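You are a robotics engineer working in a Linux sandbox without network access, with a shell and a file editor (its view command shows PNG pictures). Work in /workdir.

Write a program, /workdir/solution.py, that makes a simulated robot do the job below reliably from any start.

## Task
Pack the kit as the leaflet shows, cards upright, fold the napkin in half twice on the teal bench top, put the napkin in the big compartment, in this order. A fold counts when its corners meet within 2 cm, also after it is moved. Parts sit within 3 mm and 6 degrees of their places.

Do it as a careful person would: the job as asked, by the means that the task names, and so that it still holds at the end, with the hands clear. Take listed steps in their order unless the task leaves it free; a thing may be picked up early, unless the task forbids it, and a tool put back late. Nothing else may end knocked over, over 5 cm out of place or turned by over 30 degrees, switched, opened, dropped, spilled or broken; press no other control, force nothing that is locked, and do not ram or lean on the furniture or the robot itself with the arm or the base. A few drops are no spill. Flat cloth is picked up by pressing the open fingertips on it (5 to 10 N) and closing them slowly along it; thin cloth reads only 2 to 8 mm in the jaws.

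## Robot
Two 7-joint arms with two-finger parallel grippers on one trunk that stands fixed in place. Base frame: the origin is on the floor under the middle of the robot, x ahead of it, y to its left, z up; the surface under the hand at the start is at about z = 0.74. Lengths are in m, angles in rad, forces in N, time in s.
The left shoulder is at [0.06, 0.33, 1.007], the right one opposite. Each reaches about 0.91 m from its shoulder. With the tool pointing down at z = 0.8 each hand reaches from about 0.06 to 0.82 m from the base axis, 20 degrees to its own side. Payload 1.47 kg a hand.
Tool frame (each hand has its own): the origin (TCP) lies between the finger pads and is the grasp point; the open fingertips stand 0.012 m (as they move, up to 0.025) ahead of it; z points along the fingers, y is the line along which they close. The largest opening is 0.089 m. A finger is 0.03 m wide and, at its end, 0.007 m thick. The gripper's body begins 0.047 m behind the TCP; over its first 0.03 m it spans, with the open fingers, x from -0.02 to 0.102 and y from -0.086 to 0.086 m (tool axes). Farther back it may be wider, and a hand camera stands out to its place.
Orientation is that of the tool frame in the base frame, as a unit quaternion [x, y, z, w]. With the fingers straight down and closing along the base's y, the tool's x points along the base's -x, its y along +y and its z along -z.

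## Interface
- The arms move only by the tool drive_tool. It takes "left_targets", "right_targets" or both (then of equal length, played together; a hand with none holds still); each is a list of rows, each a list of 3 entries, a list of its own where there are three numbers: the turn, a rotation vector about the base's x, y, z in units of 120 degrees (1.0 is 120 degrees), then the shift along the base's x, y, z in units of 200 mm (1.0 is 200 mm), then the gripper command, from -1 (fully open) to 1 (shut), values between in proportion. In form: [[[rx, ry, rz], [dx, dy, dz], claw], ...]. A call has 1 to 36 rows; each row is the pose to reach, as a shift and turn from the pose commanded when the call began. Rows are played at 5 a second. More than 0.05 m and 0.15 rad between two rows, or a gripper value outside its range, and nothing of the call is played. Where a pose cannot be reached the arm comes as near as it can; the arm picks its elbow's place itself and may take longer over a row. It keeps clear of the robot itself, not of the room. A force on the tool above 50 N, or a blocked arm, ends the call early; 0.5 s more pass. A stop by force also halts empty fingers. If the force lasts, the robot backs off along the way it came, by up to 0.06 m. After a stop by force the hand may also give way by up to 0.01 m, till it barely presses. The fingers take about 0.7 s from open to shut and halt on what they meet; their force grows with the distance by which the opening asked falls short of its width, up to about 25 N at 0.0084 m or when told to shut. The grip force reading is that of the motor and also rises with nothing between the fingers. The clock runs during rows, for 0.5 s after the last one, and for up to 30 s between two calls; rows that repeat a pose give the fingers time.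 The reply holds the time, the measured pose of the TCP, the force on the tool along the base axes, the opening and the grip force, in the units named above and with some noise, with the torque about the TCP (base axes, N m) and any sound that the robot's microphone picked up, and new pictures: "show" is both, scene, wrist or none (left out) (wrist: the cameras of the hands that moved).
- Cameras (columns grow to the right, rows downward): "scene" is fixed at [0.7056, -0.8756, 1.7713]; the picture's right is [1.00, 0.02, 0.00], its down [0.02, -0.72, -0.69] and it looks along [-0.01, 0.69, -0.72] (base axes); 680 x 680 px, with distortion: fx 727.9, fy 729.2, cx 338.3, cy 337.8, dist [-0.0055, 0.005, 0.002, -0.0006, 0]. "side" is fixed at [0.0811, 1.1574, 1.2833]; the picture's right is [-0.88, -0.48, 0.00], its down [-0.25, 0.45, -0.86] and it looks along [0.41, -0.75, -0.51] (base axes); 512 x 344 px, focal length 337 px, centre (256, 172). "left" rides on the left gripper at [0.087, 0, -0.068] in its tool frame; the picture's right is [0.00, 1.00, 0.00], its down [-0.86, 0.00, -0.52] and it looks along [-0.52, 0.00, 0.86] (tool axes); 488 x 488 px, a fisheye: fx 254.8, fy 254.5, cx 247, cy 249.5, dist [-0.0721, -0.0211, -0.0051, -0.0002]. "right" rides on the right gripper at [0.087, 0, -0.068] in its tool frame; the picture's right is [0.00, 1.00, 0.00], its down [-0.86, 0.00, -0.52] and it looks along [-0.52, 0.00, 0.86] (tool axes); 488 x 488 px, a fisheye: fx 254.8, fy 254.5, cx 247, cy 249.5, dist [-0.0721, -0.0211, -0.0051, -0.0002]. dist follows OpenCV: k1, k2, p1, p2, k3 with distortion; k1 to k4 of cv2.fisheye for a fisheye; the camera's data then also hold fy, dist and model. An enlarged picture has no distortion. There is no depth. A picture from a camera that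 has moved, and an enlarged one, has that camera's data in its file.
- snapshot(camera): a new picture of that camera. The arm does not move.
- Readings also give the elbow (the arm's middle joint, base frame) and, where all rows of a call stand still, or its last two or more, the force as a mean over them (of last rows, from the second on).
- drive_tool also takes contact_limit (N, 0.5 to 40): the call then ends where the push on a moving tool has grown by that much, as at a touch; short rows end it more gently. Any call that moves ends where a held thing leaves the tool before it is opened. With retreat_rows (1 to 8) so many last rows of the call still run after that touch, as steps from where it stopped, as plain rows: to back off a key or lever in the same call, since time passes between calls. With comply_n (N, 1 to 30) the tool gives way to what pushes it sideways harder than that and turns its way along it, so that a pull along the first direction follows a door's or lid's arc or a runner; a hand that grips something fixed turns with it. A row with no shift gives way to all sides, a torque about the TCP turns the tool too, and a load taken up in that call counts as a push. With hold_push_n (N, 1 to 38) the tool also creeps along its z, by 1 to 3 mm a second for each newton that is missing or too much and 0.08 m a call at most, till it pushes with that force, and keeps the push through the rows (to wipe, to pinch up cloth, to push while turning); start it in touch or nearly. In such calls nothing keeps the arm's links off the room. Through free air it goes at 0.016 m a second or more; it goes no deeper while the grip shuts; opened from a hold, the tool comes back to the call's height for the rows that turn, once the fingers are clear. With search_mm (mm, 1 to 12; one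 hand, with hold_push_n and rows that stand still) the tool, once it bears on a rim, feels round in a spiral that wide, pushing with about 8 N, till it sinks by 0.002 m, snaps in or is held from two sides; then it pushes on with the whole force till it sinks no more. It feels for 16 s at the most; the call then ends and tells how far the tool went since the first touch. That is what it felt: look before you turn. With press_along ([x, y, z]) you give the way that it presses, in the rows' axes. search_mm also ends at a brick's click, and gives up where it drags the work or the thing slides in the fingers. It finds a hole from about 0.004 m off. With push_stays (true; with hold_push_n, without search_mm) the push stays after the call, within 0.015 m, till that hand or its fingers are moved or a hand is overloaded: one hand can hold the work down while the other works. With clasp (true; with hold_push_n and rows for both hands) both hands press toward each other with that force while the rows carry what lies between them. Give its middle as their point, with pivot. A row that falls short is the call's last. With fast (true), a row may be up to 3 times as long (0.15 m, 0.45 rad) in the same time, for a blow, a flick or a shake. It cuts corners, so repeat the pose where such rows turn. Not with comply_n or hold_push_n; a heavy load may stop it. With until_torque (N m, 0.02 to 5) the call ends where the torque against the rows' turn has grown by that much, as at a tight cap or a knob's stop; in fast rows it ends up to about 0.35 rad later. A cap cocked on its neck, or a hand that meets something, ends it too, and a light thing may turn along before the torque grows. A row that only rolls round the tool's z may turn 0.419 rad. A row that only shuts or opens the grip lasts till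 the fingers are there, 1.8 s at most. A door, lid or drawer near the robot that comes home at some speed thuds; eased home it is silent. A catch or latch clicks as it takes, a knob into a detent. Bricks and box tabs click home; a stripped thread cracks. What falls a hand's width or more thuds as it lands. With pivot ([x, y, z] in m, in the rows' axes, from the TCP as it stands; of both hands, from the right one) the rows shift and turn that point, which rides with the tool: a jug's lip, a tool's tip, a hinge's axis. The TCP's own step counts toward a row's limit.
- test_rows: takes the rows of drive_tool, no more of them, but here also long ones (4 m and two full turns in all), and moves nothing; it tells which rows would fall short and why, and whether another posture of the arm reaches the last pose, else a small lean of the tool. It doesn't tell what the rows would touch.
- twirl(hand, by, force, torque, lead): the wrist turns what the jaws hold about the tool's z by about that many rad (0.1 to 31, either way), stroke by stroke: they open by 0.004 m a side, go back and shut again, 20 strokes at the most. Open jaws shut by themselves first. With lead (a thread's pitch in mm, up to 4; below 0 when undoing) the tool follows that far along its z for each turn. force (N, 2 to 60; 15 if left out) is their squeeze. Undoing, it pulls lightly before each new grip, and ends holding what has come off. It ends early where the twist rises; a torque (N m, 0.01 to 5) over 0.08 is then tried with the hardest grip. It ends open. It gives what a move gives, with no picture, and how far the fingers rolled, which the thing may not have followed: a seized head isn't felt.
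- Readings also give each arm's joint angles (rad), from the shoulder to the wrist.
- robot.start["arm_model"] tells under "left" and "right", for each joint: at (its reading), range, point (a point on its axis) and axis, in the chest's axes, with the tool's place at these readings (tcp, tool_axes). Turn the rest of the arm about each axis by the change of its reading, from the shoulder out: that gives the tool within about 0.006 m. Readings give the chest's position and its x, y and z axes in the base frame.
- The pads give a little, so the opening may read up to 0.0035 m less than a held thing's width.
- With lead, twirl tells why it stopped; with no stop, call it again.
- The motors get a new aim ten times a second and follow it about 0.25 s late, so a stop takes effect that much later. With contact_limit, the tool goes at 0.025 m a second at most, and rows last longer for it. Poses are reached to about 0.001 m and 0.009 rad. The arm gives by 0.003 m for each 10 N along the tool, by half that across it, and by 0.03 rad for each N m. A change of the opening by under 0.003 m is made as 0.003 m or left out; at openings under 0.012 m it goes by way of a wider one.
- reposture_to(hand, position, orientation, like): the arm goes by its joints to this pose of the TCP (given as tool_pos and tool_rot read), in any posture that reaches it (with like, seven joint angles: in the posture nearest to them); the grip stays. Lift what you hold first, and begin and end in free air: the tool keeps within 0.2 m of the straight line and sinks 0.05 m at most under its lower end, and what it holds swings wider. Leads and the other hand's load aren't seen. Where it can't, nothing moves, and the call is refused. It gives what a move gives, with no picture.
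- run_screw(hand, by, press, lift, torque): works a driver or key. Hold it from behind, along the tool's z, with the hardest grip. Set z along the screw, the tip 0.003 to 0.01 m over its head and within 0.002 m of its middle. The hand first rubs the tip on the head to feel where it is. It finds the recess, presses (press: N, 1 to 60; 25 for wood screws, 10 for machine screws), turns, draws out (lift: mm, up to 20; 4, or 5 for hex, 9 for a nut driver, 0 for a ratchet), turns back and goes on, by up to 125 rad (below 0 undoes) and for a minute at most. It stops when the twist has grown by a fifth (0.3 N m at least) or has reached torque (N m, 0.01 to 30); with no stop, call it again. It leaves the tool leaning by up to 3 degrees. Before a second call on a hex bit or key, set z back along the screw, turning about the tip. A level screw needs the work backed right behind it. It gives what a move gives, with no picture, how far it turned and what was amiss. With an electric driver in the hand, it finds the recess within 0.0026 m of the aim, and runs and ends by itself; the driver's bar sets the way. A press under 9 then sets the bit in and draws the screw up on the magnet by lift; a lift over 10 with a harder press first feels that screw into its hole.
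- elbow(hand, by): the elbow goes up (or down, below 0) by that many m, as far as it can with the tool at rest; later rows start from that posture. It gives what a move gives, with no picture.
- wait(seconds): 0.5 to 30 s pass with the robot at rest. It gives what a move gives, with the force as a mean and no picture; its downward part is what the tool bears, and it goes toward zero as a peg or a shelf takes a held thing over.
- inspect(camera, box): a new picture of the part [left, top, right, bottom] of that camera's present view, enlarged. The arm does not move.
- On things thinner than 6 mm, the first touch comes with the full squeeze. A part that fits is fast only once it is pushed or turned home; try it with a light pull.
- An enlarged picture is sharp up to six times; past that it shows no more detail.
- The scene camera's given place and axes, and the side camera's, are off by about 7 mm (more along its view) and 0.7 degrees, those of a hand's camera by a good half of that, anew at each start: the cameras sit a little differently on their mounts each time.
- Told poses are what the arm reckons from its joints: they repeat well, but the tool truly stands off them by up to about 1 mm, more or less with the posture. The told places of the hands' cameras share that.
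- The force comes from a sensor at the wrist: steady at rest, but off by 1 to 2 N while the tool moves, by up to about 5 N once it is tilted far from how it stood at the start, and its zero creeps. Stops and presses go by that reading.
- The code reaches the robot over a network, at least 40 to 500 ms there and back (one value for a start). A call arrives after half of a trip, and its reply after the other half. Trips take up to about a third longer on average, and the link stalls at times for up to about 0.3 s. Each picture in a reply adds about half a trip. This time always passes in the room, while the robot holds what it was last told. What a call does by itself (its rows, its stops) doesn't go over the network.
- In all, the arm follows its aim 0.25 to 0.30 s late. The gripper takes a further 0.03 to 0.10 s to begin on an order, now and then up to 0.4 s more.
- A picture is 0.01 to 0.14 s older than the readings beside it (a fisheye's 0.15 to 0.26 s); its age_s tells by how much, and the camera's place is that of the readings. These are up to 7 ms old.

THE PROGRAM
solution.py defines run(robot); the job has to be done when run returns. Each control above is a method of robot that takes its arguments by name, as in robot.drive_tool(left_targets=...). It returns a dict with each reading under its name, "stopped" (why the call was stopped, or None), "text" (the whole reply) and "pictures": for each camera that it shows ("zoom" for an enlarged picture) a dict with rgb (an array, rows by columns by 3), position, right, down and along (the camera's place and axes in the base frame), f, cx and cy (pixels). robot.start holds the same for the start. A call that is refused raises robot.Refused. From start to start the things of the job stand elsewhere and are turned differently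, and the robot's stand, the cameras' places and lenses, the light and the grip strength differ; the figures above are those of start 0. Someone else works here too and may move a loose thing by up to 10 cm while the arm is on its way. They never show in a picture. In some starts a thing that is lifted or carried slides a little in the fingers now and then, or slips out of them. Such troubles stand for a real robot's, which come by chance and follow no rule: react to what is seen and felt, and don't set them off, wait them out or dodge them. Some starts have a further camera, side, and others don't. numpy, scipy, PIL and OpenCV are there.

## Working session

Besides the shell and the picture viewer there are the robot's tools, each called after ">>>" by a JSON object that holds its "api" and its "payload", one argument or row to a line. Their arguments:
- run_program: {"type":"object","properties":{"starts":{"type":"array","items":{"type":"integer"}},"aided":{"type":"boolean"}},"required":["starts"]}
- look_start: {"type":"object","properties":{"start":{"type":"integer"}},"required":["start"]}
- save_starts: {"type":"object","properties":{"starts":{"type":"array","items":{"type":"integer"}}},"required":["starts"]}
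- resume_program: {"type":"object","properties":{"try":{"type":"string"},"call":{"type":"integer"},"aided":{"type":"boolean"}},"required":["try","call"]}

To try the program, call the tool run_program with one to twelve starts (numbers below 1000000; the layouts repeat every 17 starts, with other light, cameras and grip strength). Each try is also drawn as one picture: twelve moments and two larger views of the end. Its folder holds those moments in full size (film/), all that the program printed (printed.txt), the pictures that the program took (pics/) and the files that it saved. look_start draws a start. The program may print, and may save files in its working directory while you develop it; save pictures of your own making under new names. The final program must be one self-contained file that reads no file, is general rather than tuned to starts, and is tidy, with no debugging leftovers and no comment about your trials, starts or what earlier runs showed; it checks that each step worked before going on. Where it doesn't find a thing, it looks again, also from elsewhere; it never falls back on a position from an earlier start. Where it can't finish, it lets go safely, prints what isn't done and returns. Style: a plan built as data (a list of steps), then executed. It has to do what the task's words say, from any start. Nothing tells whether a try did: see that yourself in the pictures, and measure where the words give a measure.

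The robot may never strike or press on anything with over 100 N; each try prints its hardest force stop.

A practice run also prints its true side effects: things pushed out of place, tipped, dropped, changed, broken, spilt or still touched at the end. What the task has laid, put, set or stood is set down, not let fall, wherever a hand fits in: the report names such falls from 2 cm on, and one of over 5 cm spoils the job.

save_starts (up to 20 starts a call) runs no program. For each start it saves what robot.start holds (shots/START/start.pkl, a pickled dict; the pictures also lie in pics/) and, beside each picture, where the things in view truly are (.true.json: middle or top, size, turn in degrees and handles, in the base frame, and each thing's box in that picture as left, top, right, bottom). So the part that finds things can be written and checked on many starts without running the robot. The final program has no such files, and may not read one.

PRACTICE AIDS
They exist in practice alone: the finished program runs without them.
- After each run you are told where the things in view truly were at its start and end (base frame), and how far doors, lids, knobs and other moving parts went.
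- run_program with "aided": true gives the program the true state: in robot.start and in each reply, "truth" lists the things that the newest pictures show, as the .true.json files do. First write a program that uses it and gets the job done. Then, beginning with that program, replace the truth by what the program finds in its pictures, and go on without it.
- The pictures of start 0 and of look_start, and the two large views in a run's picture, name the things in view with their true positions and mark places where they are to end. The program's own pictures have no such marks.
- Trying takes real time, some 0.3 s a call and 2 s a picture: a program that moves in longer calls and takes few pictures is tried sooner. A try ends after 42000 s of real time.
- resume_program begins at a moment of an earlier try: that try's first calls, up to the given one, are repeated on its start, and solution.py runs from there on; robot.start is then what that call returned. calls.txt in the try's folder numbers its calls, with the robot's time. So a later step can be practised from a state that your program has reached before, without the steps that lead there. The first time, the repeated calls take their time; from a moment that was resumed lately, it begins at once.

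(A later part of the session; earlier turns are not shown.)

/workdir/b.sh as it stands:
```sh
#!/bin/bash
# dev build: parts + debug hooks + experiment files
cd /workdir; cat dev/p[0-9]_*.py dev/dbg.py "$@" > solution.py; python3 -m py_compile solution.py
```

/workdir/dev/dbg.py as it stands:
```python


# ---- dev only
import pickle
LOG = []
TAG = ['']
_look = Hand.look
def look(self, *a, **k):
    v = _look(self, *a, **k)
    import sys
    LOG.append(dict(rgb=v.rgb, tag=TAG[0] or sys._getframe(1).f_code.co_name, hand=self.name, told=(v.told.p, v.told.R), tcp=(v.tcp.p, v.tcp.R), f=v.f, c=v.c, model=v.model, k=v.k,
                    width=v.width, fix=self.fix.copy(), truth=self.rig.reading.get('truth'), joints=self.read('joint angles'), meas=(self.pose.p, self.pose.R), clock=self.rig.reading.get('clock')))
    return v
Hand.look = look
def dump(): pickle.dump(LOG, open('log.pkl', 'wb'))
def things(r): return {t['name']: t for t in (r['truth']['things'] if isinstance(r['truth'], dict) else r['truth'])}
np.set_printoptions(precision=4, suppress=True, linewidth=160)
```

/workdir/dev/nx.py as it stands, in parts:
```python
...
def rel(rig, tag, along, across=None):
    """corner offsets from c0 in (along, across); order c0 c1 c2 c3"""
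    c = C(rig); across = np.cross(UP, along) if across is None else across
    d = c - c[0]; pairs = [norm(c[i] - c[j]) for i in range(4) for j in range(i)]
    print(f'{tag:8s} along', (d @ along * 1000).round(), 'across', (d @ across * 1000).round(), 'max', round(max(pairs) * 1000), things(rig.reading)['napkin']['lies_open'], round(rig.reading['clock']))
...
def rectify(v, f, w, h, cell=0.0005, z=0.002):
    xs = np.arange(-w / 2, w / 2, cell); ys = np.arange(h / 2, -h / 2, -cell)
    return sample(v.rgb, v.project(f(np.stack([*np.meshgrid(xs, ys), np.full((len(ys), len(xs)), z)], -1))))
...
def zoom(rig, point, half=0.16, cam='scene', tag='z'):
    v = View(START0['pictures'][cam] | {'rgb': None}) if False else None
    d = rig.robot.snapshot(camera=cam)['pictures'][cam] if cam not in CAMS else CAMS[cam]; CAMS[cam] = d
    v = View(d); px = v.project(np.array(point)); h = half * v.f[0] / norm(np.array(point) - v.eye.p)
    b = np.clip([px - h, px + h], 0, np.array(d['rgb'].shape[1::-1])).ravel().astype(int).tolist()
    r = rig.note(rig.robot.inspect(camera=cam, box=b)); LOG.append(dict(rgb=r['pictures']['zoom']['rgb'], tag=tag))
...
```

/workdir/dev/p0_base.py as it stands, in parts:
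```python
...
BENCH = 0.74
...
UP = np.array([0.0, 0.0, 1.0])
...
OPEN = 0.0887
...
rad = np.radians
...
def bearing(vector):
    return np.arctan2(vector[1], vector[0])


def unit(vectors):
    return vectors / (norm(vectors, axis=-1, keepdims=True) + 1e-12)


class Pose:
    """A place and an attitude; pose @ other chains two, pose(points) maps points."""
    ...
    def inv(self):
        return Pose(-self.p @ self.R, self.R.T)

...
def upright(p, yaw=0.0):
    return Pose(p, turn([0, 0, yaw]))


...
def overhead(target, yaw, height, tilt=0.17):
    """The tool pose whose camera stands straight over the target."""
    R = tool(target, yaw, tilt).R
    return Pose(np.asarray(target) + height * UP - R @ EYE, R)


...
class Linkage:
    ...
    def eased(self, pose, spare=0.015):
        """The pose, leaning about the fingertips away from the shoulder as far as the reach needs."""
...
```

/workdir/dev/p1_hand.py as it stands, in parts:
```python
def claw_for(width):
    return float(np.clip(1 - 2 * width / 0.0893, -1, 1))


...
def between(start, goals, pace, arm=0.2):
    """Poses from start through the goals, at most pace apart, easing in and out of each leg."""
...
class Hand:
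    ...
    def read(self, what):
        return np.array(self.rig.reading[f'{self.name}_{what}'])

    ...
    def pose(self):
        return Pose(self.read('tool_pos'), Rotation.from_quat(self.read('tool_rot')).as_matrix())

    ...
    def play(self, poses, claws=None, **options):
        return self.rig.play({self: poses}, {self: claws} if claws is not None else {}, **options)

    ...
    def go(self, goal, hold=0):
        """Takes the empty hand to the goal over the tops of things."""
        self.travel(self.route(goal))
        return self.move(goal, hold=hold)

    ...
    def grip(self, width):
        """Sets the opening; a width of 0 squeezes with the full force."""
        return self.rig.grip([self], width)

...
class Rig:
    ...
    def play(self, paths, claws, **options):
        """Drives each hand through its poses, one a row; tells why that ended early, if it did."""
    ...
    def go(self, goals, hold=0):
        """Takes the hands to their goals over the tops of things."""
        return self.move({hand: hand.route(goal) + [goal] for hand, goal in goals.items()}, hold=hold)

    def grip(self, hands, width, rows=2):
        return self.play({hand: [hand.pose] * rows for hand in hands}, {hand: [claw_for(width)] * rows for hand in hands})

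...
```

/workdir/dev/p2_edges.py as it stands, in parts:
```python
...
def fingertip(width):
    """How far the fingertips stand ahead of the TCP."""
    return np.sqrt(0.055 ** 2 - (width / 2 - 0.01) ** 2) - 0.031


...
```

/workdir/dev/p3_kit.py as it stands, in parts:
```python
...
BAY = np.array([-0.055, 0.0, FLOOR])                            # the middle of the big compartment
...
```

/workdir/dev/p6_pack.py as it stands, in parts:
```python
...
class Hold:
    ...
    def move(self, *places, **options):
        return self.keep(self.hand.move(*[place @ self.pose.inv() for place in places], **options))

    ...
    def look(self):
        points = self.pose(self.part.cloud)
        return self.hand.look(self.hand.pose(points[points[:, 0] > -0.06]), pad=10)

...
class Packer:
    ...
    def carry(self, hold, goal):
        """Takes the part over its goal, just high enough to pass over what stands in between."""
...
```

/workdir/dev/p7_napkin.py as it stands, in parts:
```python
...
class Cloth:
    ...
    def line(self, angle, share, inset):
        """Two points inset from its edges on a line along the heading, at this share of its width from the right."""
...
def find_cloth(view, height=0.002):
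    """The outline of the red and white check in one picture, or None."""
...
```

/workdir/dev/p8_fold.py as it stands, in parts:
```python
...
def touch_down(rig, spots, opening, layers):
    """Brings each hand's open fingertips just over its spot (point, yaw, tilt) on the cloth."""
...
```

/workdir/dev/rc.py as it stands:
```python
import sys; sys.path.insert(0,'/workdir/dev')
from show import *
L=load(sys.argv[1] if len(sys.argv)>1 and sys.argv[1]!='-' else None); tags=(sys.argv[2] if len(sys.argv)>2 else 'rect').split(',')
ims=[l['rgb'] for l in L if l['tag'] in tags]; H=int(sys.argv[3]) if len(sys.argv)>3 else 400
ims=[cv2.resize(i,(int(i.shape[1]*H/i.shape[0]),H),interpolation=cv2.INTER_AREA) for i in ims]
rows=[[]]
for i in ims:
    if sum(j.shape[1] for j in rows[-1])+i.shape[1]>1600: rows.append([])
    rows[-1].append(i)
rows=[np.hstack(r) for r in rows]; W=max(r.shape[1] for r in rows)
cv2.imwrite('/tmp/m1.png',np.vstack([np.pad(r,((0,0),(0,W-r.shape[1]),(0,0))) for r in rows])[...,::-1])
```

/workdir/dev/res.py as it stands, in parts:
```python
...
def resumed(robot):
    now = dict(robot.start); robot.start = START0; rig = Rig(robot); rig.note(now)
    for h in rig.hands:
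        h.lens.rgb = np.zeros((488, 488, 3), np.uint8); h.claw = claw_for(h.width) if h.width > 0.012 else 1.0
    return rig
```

>>> {"api": "resume_program", "payload": {
  "try": "044_start6",
  "call": 143,
  "aided": true
}}

```text
start 6: the program ran to its end; ended at 307 s after 17 calls; force stops 0; side effects: none; picture: runs/045_start6/film.png
truly, at the start (base frame, m): gift box middle [0.583, -0.058, 0.758], turned -88.0 degrees; dill seed jar middle [0.415, -0.346, 0.773], turned 85.0 degrees; mustard seed jar middle [0.558, -0.281, 0.773], turned 135.0 degrees; chilli flake jar middle [0.852, -0.201, 0.773], turned -104.0 degrees; peppercorn jar middle [0.643, -0.349, 0.773], turned 100.0 degrees; garlic bulb middle [0.716, -0.377, 0.766], turned 59.0 degrees; salt pot middle [0.292, -0.299, 0.769], turned -120.0 degrees; vinegar bottle middle [0.54, -0.346, 0.793], turned -172.0 degrees; wooden tamper middle [0.341, -0.135, 0.785], turned 136.0 degrees; box divider middle [0.584, -0.217, 0.767], turned 0.0 degrees; gift card middle [0.754, -0.216, 0.773], turned 0.0 degrees; kit price ticket middle [0.841, -0.297, 0.769], turned -97.0 degrees; napkin middle [0.631, 0.345, 0.742], its own corners [[0.456, 0.475, 0.741], [0.501, 0.172, 0.741], [0.806, 0.211, 0.741], [0.759, 0.523, 0.741]], 92% lying open; teal bench top top [0.613, 0.09, 0.74], turned -90.0 degrees; big compartment top [0.527, -0.06, 0.746], turned -88.0 degrees; divider rack middle [0.639, -0.217, 0.748], turned 0.0 degrees
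truly, at the end (base frame, m): gift box middle [0.583, -0.058, 0.758], turned -88.0 degrees; dill seed jar middle [0.415, -0.346, 0.773], turned 85.0 degrees; mustard seed jar middle [0.558, -0.281, 0.773], turned 135.0 degrees; chilli flake jar middle [0.852, -0.201, 0.773], turned -104.0 degrees; peppercorn jar middle [0.643, -0.349, 0.773], turned 100.0 degrees; garlic bulb middle [0.716, -0.377, 0.766], turned 59.0 degrees; salt pot middle [0.292, -0.299, 0.769], turned -120.0 degrees; vinegar bottle middle [0.54, -0.346, 0.793], turned -172.0 degrees; wooden tamper middle [0.341, -0.135, 0.785], turned 136.0 degrees; box divider middle [0.584, -0.217, 0.767], turned 0.0 degrees; gift card middle [0.754, -0.216, 0.773], turned 0.0 degrees; kit price ticket middle [0.841, -0.297, 0.769], turned -97.0 degrees; napkin middle [0.533, -0.067, 0.751], its own corners [[0.462, 0.015, 0.747], [0.487, 0.015, 0.747], [0.489, 0.026, 0.748], [0.464, 0.014, 0.747]], 24% lying open; teal bench top top [0.613, 0.09, 0.74], turned -90.0 degrees; big compartment top [0.527, -0.06, 0.746], turned -88.0 degrees; divider rack middle [0.639, -0.217, 0.748], turned 0.0 degrees
pinch None [('left', 0.0024, 28.2)]
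None
None
laid     along [ 0.  3. 12. -0.] across [  0. -17. -20.  -1.] max 24 0.22 291
None
stowed   along [ 0. -1. 10. -1.] across [  0. -25. -27.  -2.] max 29 0.24 307
```

```bash
cd /workdir; python3 dev/rc.py 45 z,rect 400
```

```text
(no output)
```

View /tmp/m1.png

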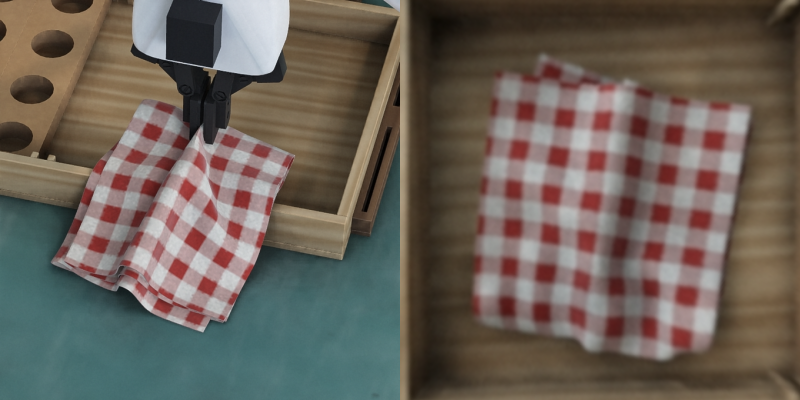

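```bash
cd /workdir
cat > dev/e9.py <<'E'
def run(robot):
    rig = resumed(robot); L, R = rig.left, rig.right
    L.fix = np.array([1.403,-2.353,-3.31,1.895,-3.08,6.692])/1000; box = upright([0.5824,-0.0573,BENCH], 0.0374)
    W, N, INS = 0.07, 13, 0.012
    try:
        cloth = find_cloth(L.look()); point, far = cloth.line(rad(90), 0.5, INS + W / 2); back = unit(far - point)
        touch_down(rig, {L: (point, bearing(back) - np.pi / 2, 0.0)}, W, 4)
        widths = np.concatenate([np.full(7, W), np.linspace(W, W - 0.018, 7)[1:], np.linspace(W - 0.018, 0, 10)[1:], np.zeros(3)])
        p0 = L.pose
        print(L.play([p0 + (W - w) / 2 * back for w in widths], [claw_for(w) for w in widths], hold_push_n=N, press_along=[0, 0, -1]), L.width)
        rel(rig, 'gathered', back); zoom(rig, point, 0.12)
        L.move(L.pose + 0.008 * UP, hold=2); print(L.width, L.read('finger_force')); rel(rig, 'raised', back)
        frame = upright(L.pose([0, 0, fingertip(0)]), L.pose.yaw); grip = frame.inv() @ L.pose
        def at(y, z): return upright(box([BAY[0], y, z]), box.yaw)
        print(rig.carry({L: grip}, between(frame, [at(0.16, 0.06), at(0.07, 0.06)], 0.015)), L.width)
        zoom(rig, box([BAY[0], 0.12, 0.03]), 0.12); rel(rig, 'over', back)
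        print(rig.carry({L: grip}, between(at(0.07, 0.06), [at(0.04, 0.035), at(-0.002, 0.014)], 0.015)))
        rel(rig, 'laid', back); zoom(rig, box(BAY), 0.12)
        widths = np.concatenate([np.zeros(4), np.linspace(0, W + 0.006, 14), [W + 0.006] * 2]); p0 = L.pose
        print(L.play([p0 + -w / 2 * back for w in widths], [claw_for(w) for w in widths], hold_push_n=8, press_along=[0, 0, -1]))
        L.move(L.arm.eased(L.pose + 0.1 * UP)); L.grip(OPEN)
        L.go(L.arm.eased(overhead(box(BAY), -0.5, 0.25)), hold=3)
        LOG.append(dict(rgb=rectify(L.look(), box @ Pose(BAY), 0.24, 0.24), tag='rect')); rel(rig, 'stowed', back)
    finally: dump()
E
./b.sh dev/cal.py dev/nx.py dev/res.py dev/e9.py
```

```text
(no output)
```

>>> {"api": "resume_program", "payload": {
  "try": "044_start6",
  "call": 137,
  "aided": true
}}

```text
start 6: the program ran to its end; ended at 297 s after 23 calls; force stops 0; side effects: none; picture: runs/046_start6/film.png
truly, at the start (base frame, m): gift box middle [0.583, -0.058, 0.758], turned -88.0 degrees; dill seed jar middle [0.415, -0.346, 0.773], turned 85.0 degrees; mustard seed jar middle [0.558, -0.281, 0.773], turned 135.0 degrees; chilli flake jar middle [0.852, -0.201, 0.773], turned -104.0 degrees; peppercorn jar middle [0.643, -0.349, 0.773], turned 100.0 degrees; garlic bulb middle [0.716, -0.377, 0.766], turned 59.0 degrees; salt pot middle [0.292, -0.299, 0.769], turned -120.0 degrees; vinegar bottle middle [0.54, -0.346, 0.793], turned -172.0 degrees; wooden tamper middle [0.341, -0.135, 0.785], turned 136.0 degrees; box divider middle [0.584, -0.217, 0.767], turned 0.0 degrees; gift card middle [0.754, -0.216, 0.773], turned 0.0 degrees; kit price ticket middle [0.841, -0.297, 0.769], turned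 -97.0 degrees; napkin middle [0.631, 0.345, 0.742], its own corners [[0.456, 0.475, 0.741], [0.501, 0.172, 0.741], [0.806, 0.211, 0.741], [0.759, 0.523, 0.741]], 92% lying open; teal bench top top [0.613, 0.09, 0.74], turned -90.0 degrees; big compartment top [0.527, -0.06, 0.746], turned -88.0 degrees; divider rack middle [0.639, -0.217, 0.748], turned 0.0 degrees
truly, at the end (base frame, m): gift box middle [0.583, -0.058, 0.758], turned -88.0 degrees; dill seed jar middle [0.415, -0.346, 0.773], turned 85.0 degrees; mustard seed jar middle [0.558, -0.281, 0.773], turned 135.0 degrees; chilli flake jar middle [0.852, -0.201, 0.773], turned -104.0 degrees; peppercorn jar middle [0.643, -0.349, 0.773], turned 100.0 degrees; garlic bulb middle [0.716, -0.377, 0.766], turned 59.0 degrees; salt pot middle [0.292, -0.299, 0.769], turned -120.0 degrees; vinegar bottle middle [0.54, -0.346, 0.793], turned -172.0 degrees; wooden tamper middle [0.341, -0.135, 0.785], turned 136.0 degrees; box divider middle [0.584, -0.217, 0.767], turned 0.0 degrees; gift card middle [0.754, -0.216, 0.773], turned 0.0 degrees; kit price ticket middle [0.841, -0.297, 0.769], turned -97.0 degrees; napkin middle [0.52, 0.006, 0.761], its own corners [[0.445, 0.008, 0.749], [0.443, 0.072, 0.741], [0.448, 0.089, 0.741], [0.46, 0.083, 0.779]], 27% lying open; teal bench top top [0.613, 0.09, 0.74], turned -90.0 degrees; big compartment top [0.527, -0.06, 0.746], turned -88.0 degrees; divider rack middle [0.639, -0.217, 0.748], turned 0.0 degrees
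None 0.0095
gathered along [ 0. -8.  7. -1.] across [  0.  -6. -15.  -3.] max 18 0.18 271
0.0095 27.0
raised   along [ 0. -9.  7. -1.] across [  0.  -6. -14.  -2.] max 19 0.19 274
None 0.0095
over     along [ 0. 80. 93. 71.] across [  0.   1.  -8. -12.] max 95 0.26 278
None
laid     along [ 0. 61. 78. 72.] across [  0.   2.  -4. -15.] max 79 0.26 281
None
stowed   along [ 0. 64. 81. 74.] across [  0.  -0.  -6. -18.] max 82 0.27 297
```

```bash
cd /workdir; python3 dev/rc.py 46 z,rect 380
```

```text
(no output)
```

View /tmp/m1.png

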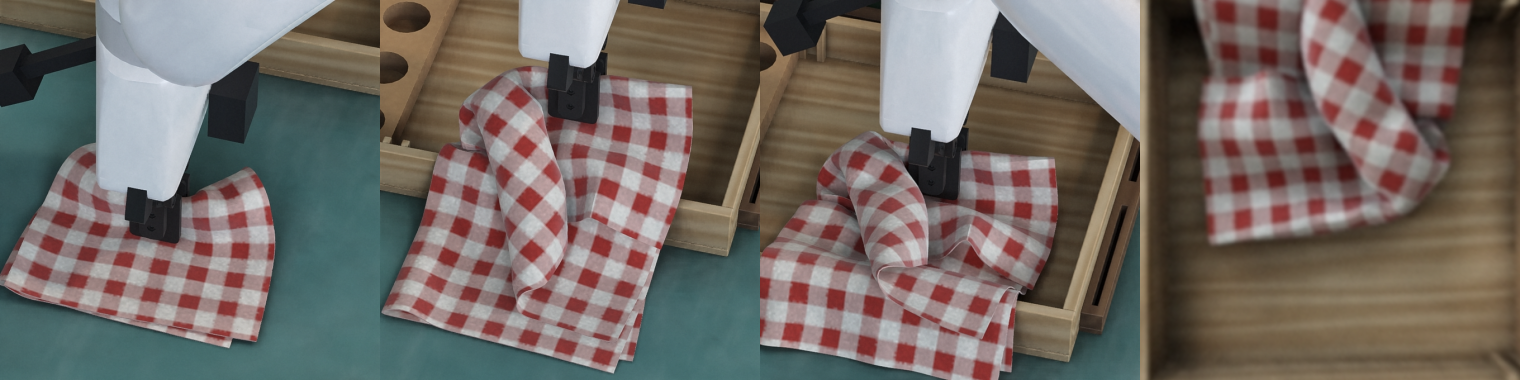

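```bash
cd /workdir
cat > dev/e9.py <<'E'
def stroke(L, w0, w1, back, N, lead=7):
    n = int(abs(w1 - w0) / 0.006) + 2
    widths = np.concatenate([np.full(lead, w0), np.linspace(w0, w0 + 0.018 * np.sign(w1 - w0), 7)[1:], np.linspace(w0 + 0.018 * np.sign(w1 - w0), w1, n - 3)[1:], np.full(3, w1)])
    p0 = L.pose
    return L.play([p0 + (w0 - w) / 2 * back for w in widths], [claw_for(w) for w in widths], hold_push_n=N, press_along=[0, 0, -1])
def run(robot):
    rig = resumed(robot); L, R = rig.left, rig.right
    L.fix = np.array([1.403,-2.353,-3.31,1.895,-3.08,6.692])/1000; box = upright([0.5824,-0.0573,BENCH], 0.0374)
    W, N, MID = 0.084, 13, 0.052
    try:
        cloth = find_cloth(L.look()); point, far = cloth.line(rad(90), 0.5, MID); back = unit(far - point)
        touch_down(rig, {L: (point, bearing(back) - np.pi / 2, 0.0)}, W, 4)
        for k in range(3):
            print(stroke(L, W, 0, back, N), L.width); rel(rig, 'gathered', back)
            L.move(L.pose + 0.008 * UP, hold=2); print(L.width, L.read('finger_force')); rel(rig, 'raised', back); zoom(rig, point, 0.12)
            if L.width < 0.006: break
            L.move(L.pose + -0.004 * UP); print(stroke(L, 0, W, back, 8, 4)); rel(rig, 'undone', back); zoom(rig, point, 0.12)
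            L.move(L.pose + 0.008 * UP, L.pose + (0.008 * UP + 0.005 * back), L.pose + (0.005 * back + 0.004 * UP))
        frame = upright(L.pose([0, 0, fingertip(0)]), L.pose.yaw); grip = frame.inv() @ L.pose
        def at(y, z): return upright(box([BAY[0], y, z]), box.yaw)
        print(rig.carry({L: grip}, between(frame, [at(0.16, 0.06), at(0.07, 0.06)], 0.015)), L.width)
        zoom(rig, box([BAY[0], 0.12, 0.03]), 0.12); rel(rig, 'over', back)
        print(rig.carry({L: grip}, between(at(0.07, 0.06), [at(0.05, 0.035), at(0.011, 0.014)], 0.015)))
        rel(rig, 'laid', back); zoom(rig, box(BAY), 0.12)
        print(stroke(L, 0, W, back, 8, 4))
        L.move(L.arm.eased(L.pose + 0.1 * UP)); L.grip(OPEN)
        L.go(L.arm.eased(overhead(box(BAY), -0.5, 0.25)), hold=3)
        LOG.append(dict(rgb=rectify(L.look(), box @ Pose(BAY), 0.24, 0.24), tag='rect')); rel(rig, 'stowed', back)
    finally: dump()
E
./b.sh dev/cal.py dev/nx.py dev/res.py dev/e9.py
```

```text
(no output)
```

>>> {"api": "resume_program", "payload": {
  "try": "044_start6",
  "call": 137,
  "aided": true
}}

```text
start 6: the program ran to its end; ended at 300 s after 23 calls; force stops 0; side effects: none; picture: runs/047_start6/film.png
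truly, at the start (base frame, m): gift box middle [0.583, -0.058, 0.758], turned -88.0 degrees; dill seed jar middle [0.415, -0.346, 0.773], turned 85.0 degrees; mustard seed jar middle [0.558, -0.281, 0.773], turned 135.0 degrees; chilli flake jar middle [0.852, -0.201, 0.773], turned -104.0 degrees; peppercorn jar middle [0.643, -0.349, 0.773], turned 100.0 degrees; garlic bulb middle [0.716, -0.377, 0.766], turned 59.0 degrees; salt pot middle [0.292, -0.299, 0.769], turned -120.0 degrees; vinegar bottle middle [0.54, -0.346, 0.793], turned -172.0 degrees; wooden tamper middle [0.341, -0.135, 0.785], turned 136.0 degrees; box divider middle [0.584, -0.217, 0.767], turned 0.0 degrees; gift card middle [0.754, -0.216, 0.773], turned 0.0 degrees; kit price ticket middle [0.841, -0.297, 0.769], turned -97.0 degrees; napkin middle [0.631, 0.345, 0.742], its own corners [[0.456, 0.475, 0.741], [0.501, 0.172, 0.741], [0.806, 0.211, 0.741], [0.759, 0.523, 0.741]], 92% lying open; teal bench top top [0.613, 0.09, 0.74], turned -90.0 degrees; big compartment top [0.527, -0.06, 0.746], turned -88.0 degrees; divider rack middle [0.639, -0.217, 0.748], turned 0.0 degrees
truly, at the end (base frame, m): gift box middle [0.583, -0.058, 0.758], turned -88.0 degrees; dill seed jar middle [0.415, -0.346, 0.773], turned 85.0 degrees; mustard seed jar middle [0.558, -0.281, 0.773], turned 135.0 degrees; chilli flake jar middle [0.852, -0.201, 0.773], turned -104.0 degrees; peppercorn jar middle [0.643, -0.349, 0.773], turned 100.0 degrees; garlic bulb middle [0.716, -0.377, 0.766], turned 59.0 degrees; salt pot middle [0.292, -0.299, 0.769], turned -120.0 degrees; vinegar bottle middle [0.54, -0.346, 0.793], turned -172.0 degrees; wooden tamper middle [0.341, -0.135, 0.785], turned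 136.0 degrees; box divider middle [0.584, -0.217, 0.767], turned 0.0 degrees; gift card middle [0.754, -0.216, 0.773], turned 0.0 degrees; kit price ticket middle [0.841, -0.297, 0.769], turned -97.0 degrees; napkin middle [0.53, -0.041, 0.754], its own corners [[0.444, 0.013, 0.75], [0.454, 0.023, 0.747], [0.456, 0.027, 0.747], [0.447, 0.013, 0.749]], 22% lying open; teal bench top top [0.613, 0.09, 0.74], turned -90.0 degrees; big compartment top [0.527, -0.06, 0.746], turned -88.0 degrees; divider rack middle [0.639, -0.217, 0.748], turned 0.0 degrees
None 0.0066
gathered along [ 0. -9.  7. -0.] across [  0.  -4. -12.  -2.] max 19 0.17 272
0.0059 2.8
raised   along [ 0. -9.  7. -0.] across [  0.  -4. -12.  -2.] max 19 0.17 273
None 0.0059
over     along [0. 4. 5. 1.] across [  0. -10. -13.  -4.] max 24 0.16 279
None
laid     along [ 0. 10. 13. -0.] across [  0. -10. -13.  -3.] max 19 0.18 282
None
stowed   along [ 0. 10. 13. -0.] across [  0. -10. -13.  -3.] max 19 0.22 299
```

```bash
cd /workdir; python3 dev/rc.py 47 z,rect 380
```

```text
(no output)
```

View /tmp/m1.png

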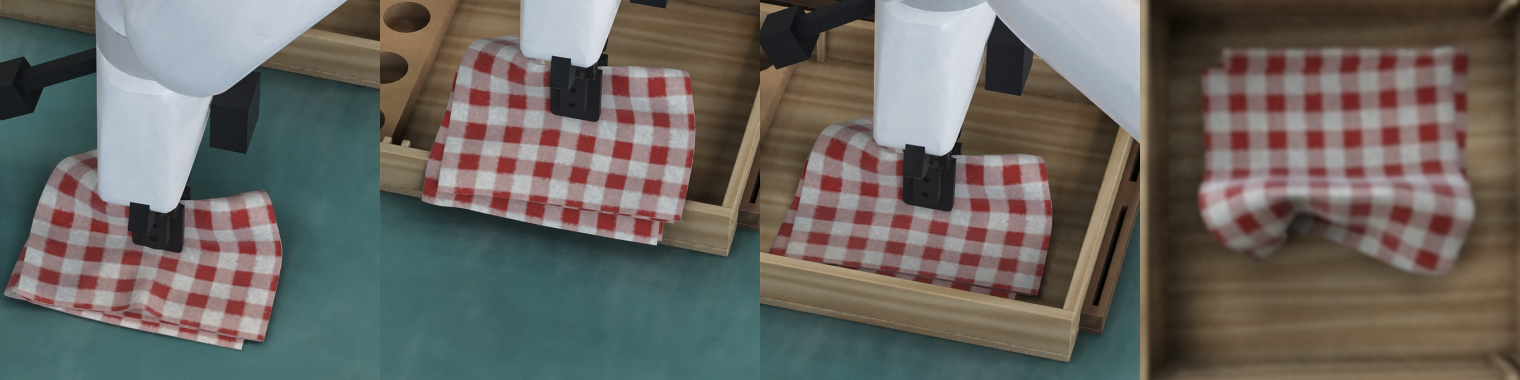

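```bash
cd /workdir
cat > dev/e9.py <<'E'
def stroke(L, w0, w1, back, N, lead=7):
    big = max(w0, w1)
    ramp = np.concatenate([np.linspace(big, big - 0.018, 7), np.linspace(big - 0.018, 0.014, int((big - 0.032) / 0.006) + 2)[1:], [0]])
    widths = np.concatenate([np.full(lead - 1, w0), ramp if w0 > w1 else ramp[::-1], np.full(3, w1)])
    p0 = L.pose
    return L.play([p0 + (w0 - w) / 2 * back for w in widths], [claw_for(w) for w in widths], hold_push_n=N, press_along=[0, 0, -1])
def run(robot):
    rig = resumed(robot); L, R = rig.left, rig.right
    L.fix = np.array([1.403,-2.353,-3.31,1.895,-3.08,6.692])/1000; box = upright([0.5824,-0.0573,BENCH], 0.0374)
    W, N, MID = 0.087, 13, 0.059
    try:
        cloth = find_cloth(L.look()); point, far = cloth.line(rad(90), 0.5, MID); back = unit(far - point)
        touch_down(rig, {L: (point, bearing(back) - np.pi / 2, 0.0)}, W, 4)
        for k in range(3):
            print(stroke(L, W, 0, back, N), L.width, L.read('finger_force')); rel(rig, 'gathered', back)
            L.move(L.pose + 0.008 * UP, hold=2); print(L.width, L.read('finger_force')); rel(rig, 'raised', back)
            if L.width < 0.007: break
            L.move(L.pose + -0.004 * UP); print(stroke(L, 0, W, back, 8, 4)); rel(rig, 'undone', back); zoom(rig, point, 0.12)
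            L.move(L.pose + 0.008 * UP, L.pose + (0.008 * UP + 0.005 * back), L.pose + (0.005 * back + 0.004 * UP))
        frame = upright(L.pose([0, 0, fingertip(0)]), L.pose.yaw); grip = frame.inv() @ L.pose
        def at(y, z): return upright(box([BAY[0], y, z]), box.yaw)
        print(rig.carry({L: grip}, between(frame, [at(0.17, 0.065), at(0.0, 0.065)], 0.02)), L.width)
        rel(rig, 'over', back)
        print(rig.carry({L: grip}, between(at(0.0, 0.065), [at(-0.085, 0.032), at(-0.075, 0.02), at(-0.064, 0.012)], 0.015)))
        rel(rig, 'laid', back); zoom(rig, box(BAY), 0.12)
        print(stroke(L, 0, W, -back, 8, 4))
        L.move(L.arm.eased(L.pose + 0.1 * UP)); L.grip(OPEN)
        L.go(L.arm.eased(overhead(box(BAY), -0.5, 0.25)), hold=3)
        LOG.append(dict(rgb=rectify(L.look(), box @ Pose(BAY), 0.24, 0.24), tag='rect')); rel(rig, 'stowed', back)
    finally: dump()
E
./b.sh dev/cal.py dev/nx.py dev/res.py dev/e9.py
```

```text
(no output)
```

>>> {"api": "resume_program", "payload": {
  "try": "044_start6",
  "call": 137,
  "aided": true
}}

```text
start 6: the program ran to its end; ended at 317 s after 27 calls; force stops 0; side effects: none; picture: runs/048_start6/film.png
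truly, at the start (base frame, m): gift box middle [0.583, -0.058, 0.758], turned -88.0 degrees; dill seed jar middle [0.415, -0.346, 0.773], turned 85.0 degrees; mustard seed jar middle [0.558, -0.281, 0.773], turned 135.0 degrees; chilli flake jar middle [0.852, -0.201, 0.773], turned -104.0 degrees; peppercorn jar middle [0.643, -0.349, 0.773], turned 100.0 degrees; garlic bulb middle [0.716, -0.377, 0.766], turned 59.0 degrees; salt pot middle [0.292, -0.299, 0.769], turned -120.0 degrees; vinegar bottle middle [0.54, -0.346, 0.793], turned -172.0 degrees; wooden tamper middle [0.341, -0.135, 0.785], turned 136.0 degrees; box divider middle [0.584, -0.217, 0.767], turned 0.0 degrees; gift card middle [0.754, -0.216, 0.773], turned 0.0 degrees; kit price ticket middle [0.841, -0.297, 0.769], turned -97.0 degrees; napkin middle [0.631, 0.345, 0.742], its own corners [[0.456, 0.475, 0.741], [0.501, 0.172, 0.741], [0.806, 0.211, 0.741], [0.759, 0.523, 0.741]], 92% lying open; teal bench top top [0.613, 0.09, 0.74], turned -90.0 degrees; big compartment top [0.527, -0.06, 0.746], turned -88.0 degrees; divider rack middle [0.639, -0.217, 0.748], turned 0.0 degrees
truly, at the end (base frame, m): gift box middle [0.583, -0.057, 0.758], turned -88.0 degrees; dill seed jar middle [0.415, -0.346, 0.773], turned 85.0 degrees; mustard seed jar middle [0.558, -0.281, 0.773], turned 135.0 degrees; chilli flake jar middle [0.852, -0.201, 0.773], turned -104.0 degrees; peppercorn jar middle [0.643, -0.349, 0.773], turned 100.0 degrees; garlic bulb middle [0.716, -0.377, 0.766], turned 59.0 degrees; salt pot middle [0.292, -0.299, 0.769], turned -120.0 degrees; vinegar bottle middle [0.54, -0.346, 0.793], turned -172.0 degrees; wooden tamper middle [0.341, -0.135, 0.785], turned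 136.0 degrees; box divider middle [0.584, -0.217, 0.767], turned 0.0 degrees; gift card middle [0.754, -0.216, 0.773], turned 0.0 degrees; kit price ticket middle [0.841, -0.297, 0.769], turned -97.0 degrees; napkin middle [0.526, -0.057, 0.753], its own corners [[0.442, 0.007, 0.75], [0.455, 0.016, 0.747], [0.457, 0.02, 0.747], [0.444, 0.006, 0.749]], 25% lying open; teal bench top top [0.613, 0.09, 0.74], turned -90.0 degrees; big compartment top [0.527, -0.059, 0.746], turned -88.0 degrees; divider rack middle [0.639, -0.217, 0.748], turned 0.0 degrees
None 0.0105 26.2
gathered along [ 0. -7.  9. -1.] across [  0.  -5. -14.  -2.] max 19 0.15 271
0.0105 26.0
raised   along [ 0. -7.  8. -2.] across [  0.  -5. -14.  -2.] max 18 0.15 273
None
undone   along [ 0. -7.  7. -1.] across [  0.  -4. -14.  -2.] max 18 0.19 280
None 0.0049 27.9
gathered along [  0. -10.   4.  -2.] across [  0.  -5. -17.  -1.] max 19 0.13 290
0.0046 27.9
raised   along [ 0. -8.  7. -2.] across [  0.  -5. -15.  -1.] max 19 0.14 291
None 0.0046
over     along [ 0.  3.  9. -2.] across [  0. -11. -12.  -1.] max 18 0.09 296
None
laid     along [ 0.  7. 12. -2.] across [  0. -12. -15.  -2.] max 19 0.14 299
None
stowed   along [ 0.  8. 12. -1.] across [  0. -13. -16.  -2.] max 20 0.25 316
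```

```bash
cd /workdir; python3 dev/rc.py 48 z,rect 340
```

```text
(no output)
```

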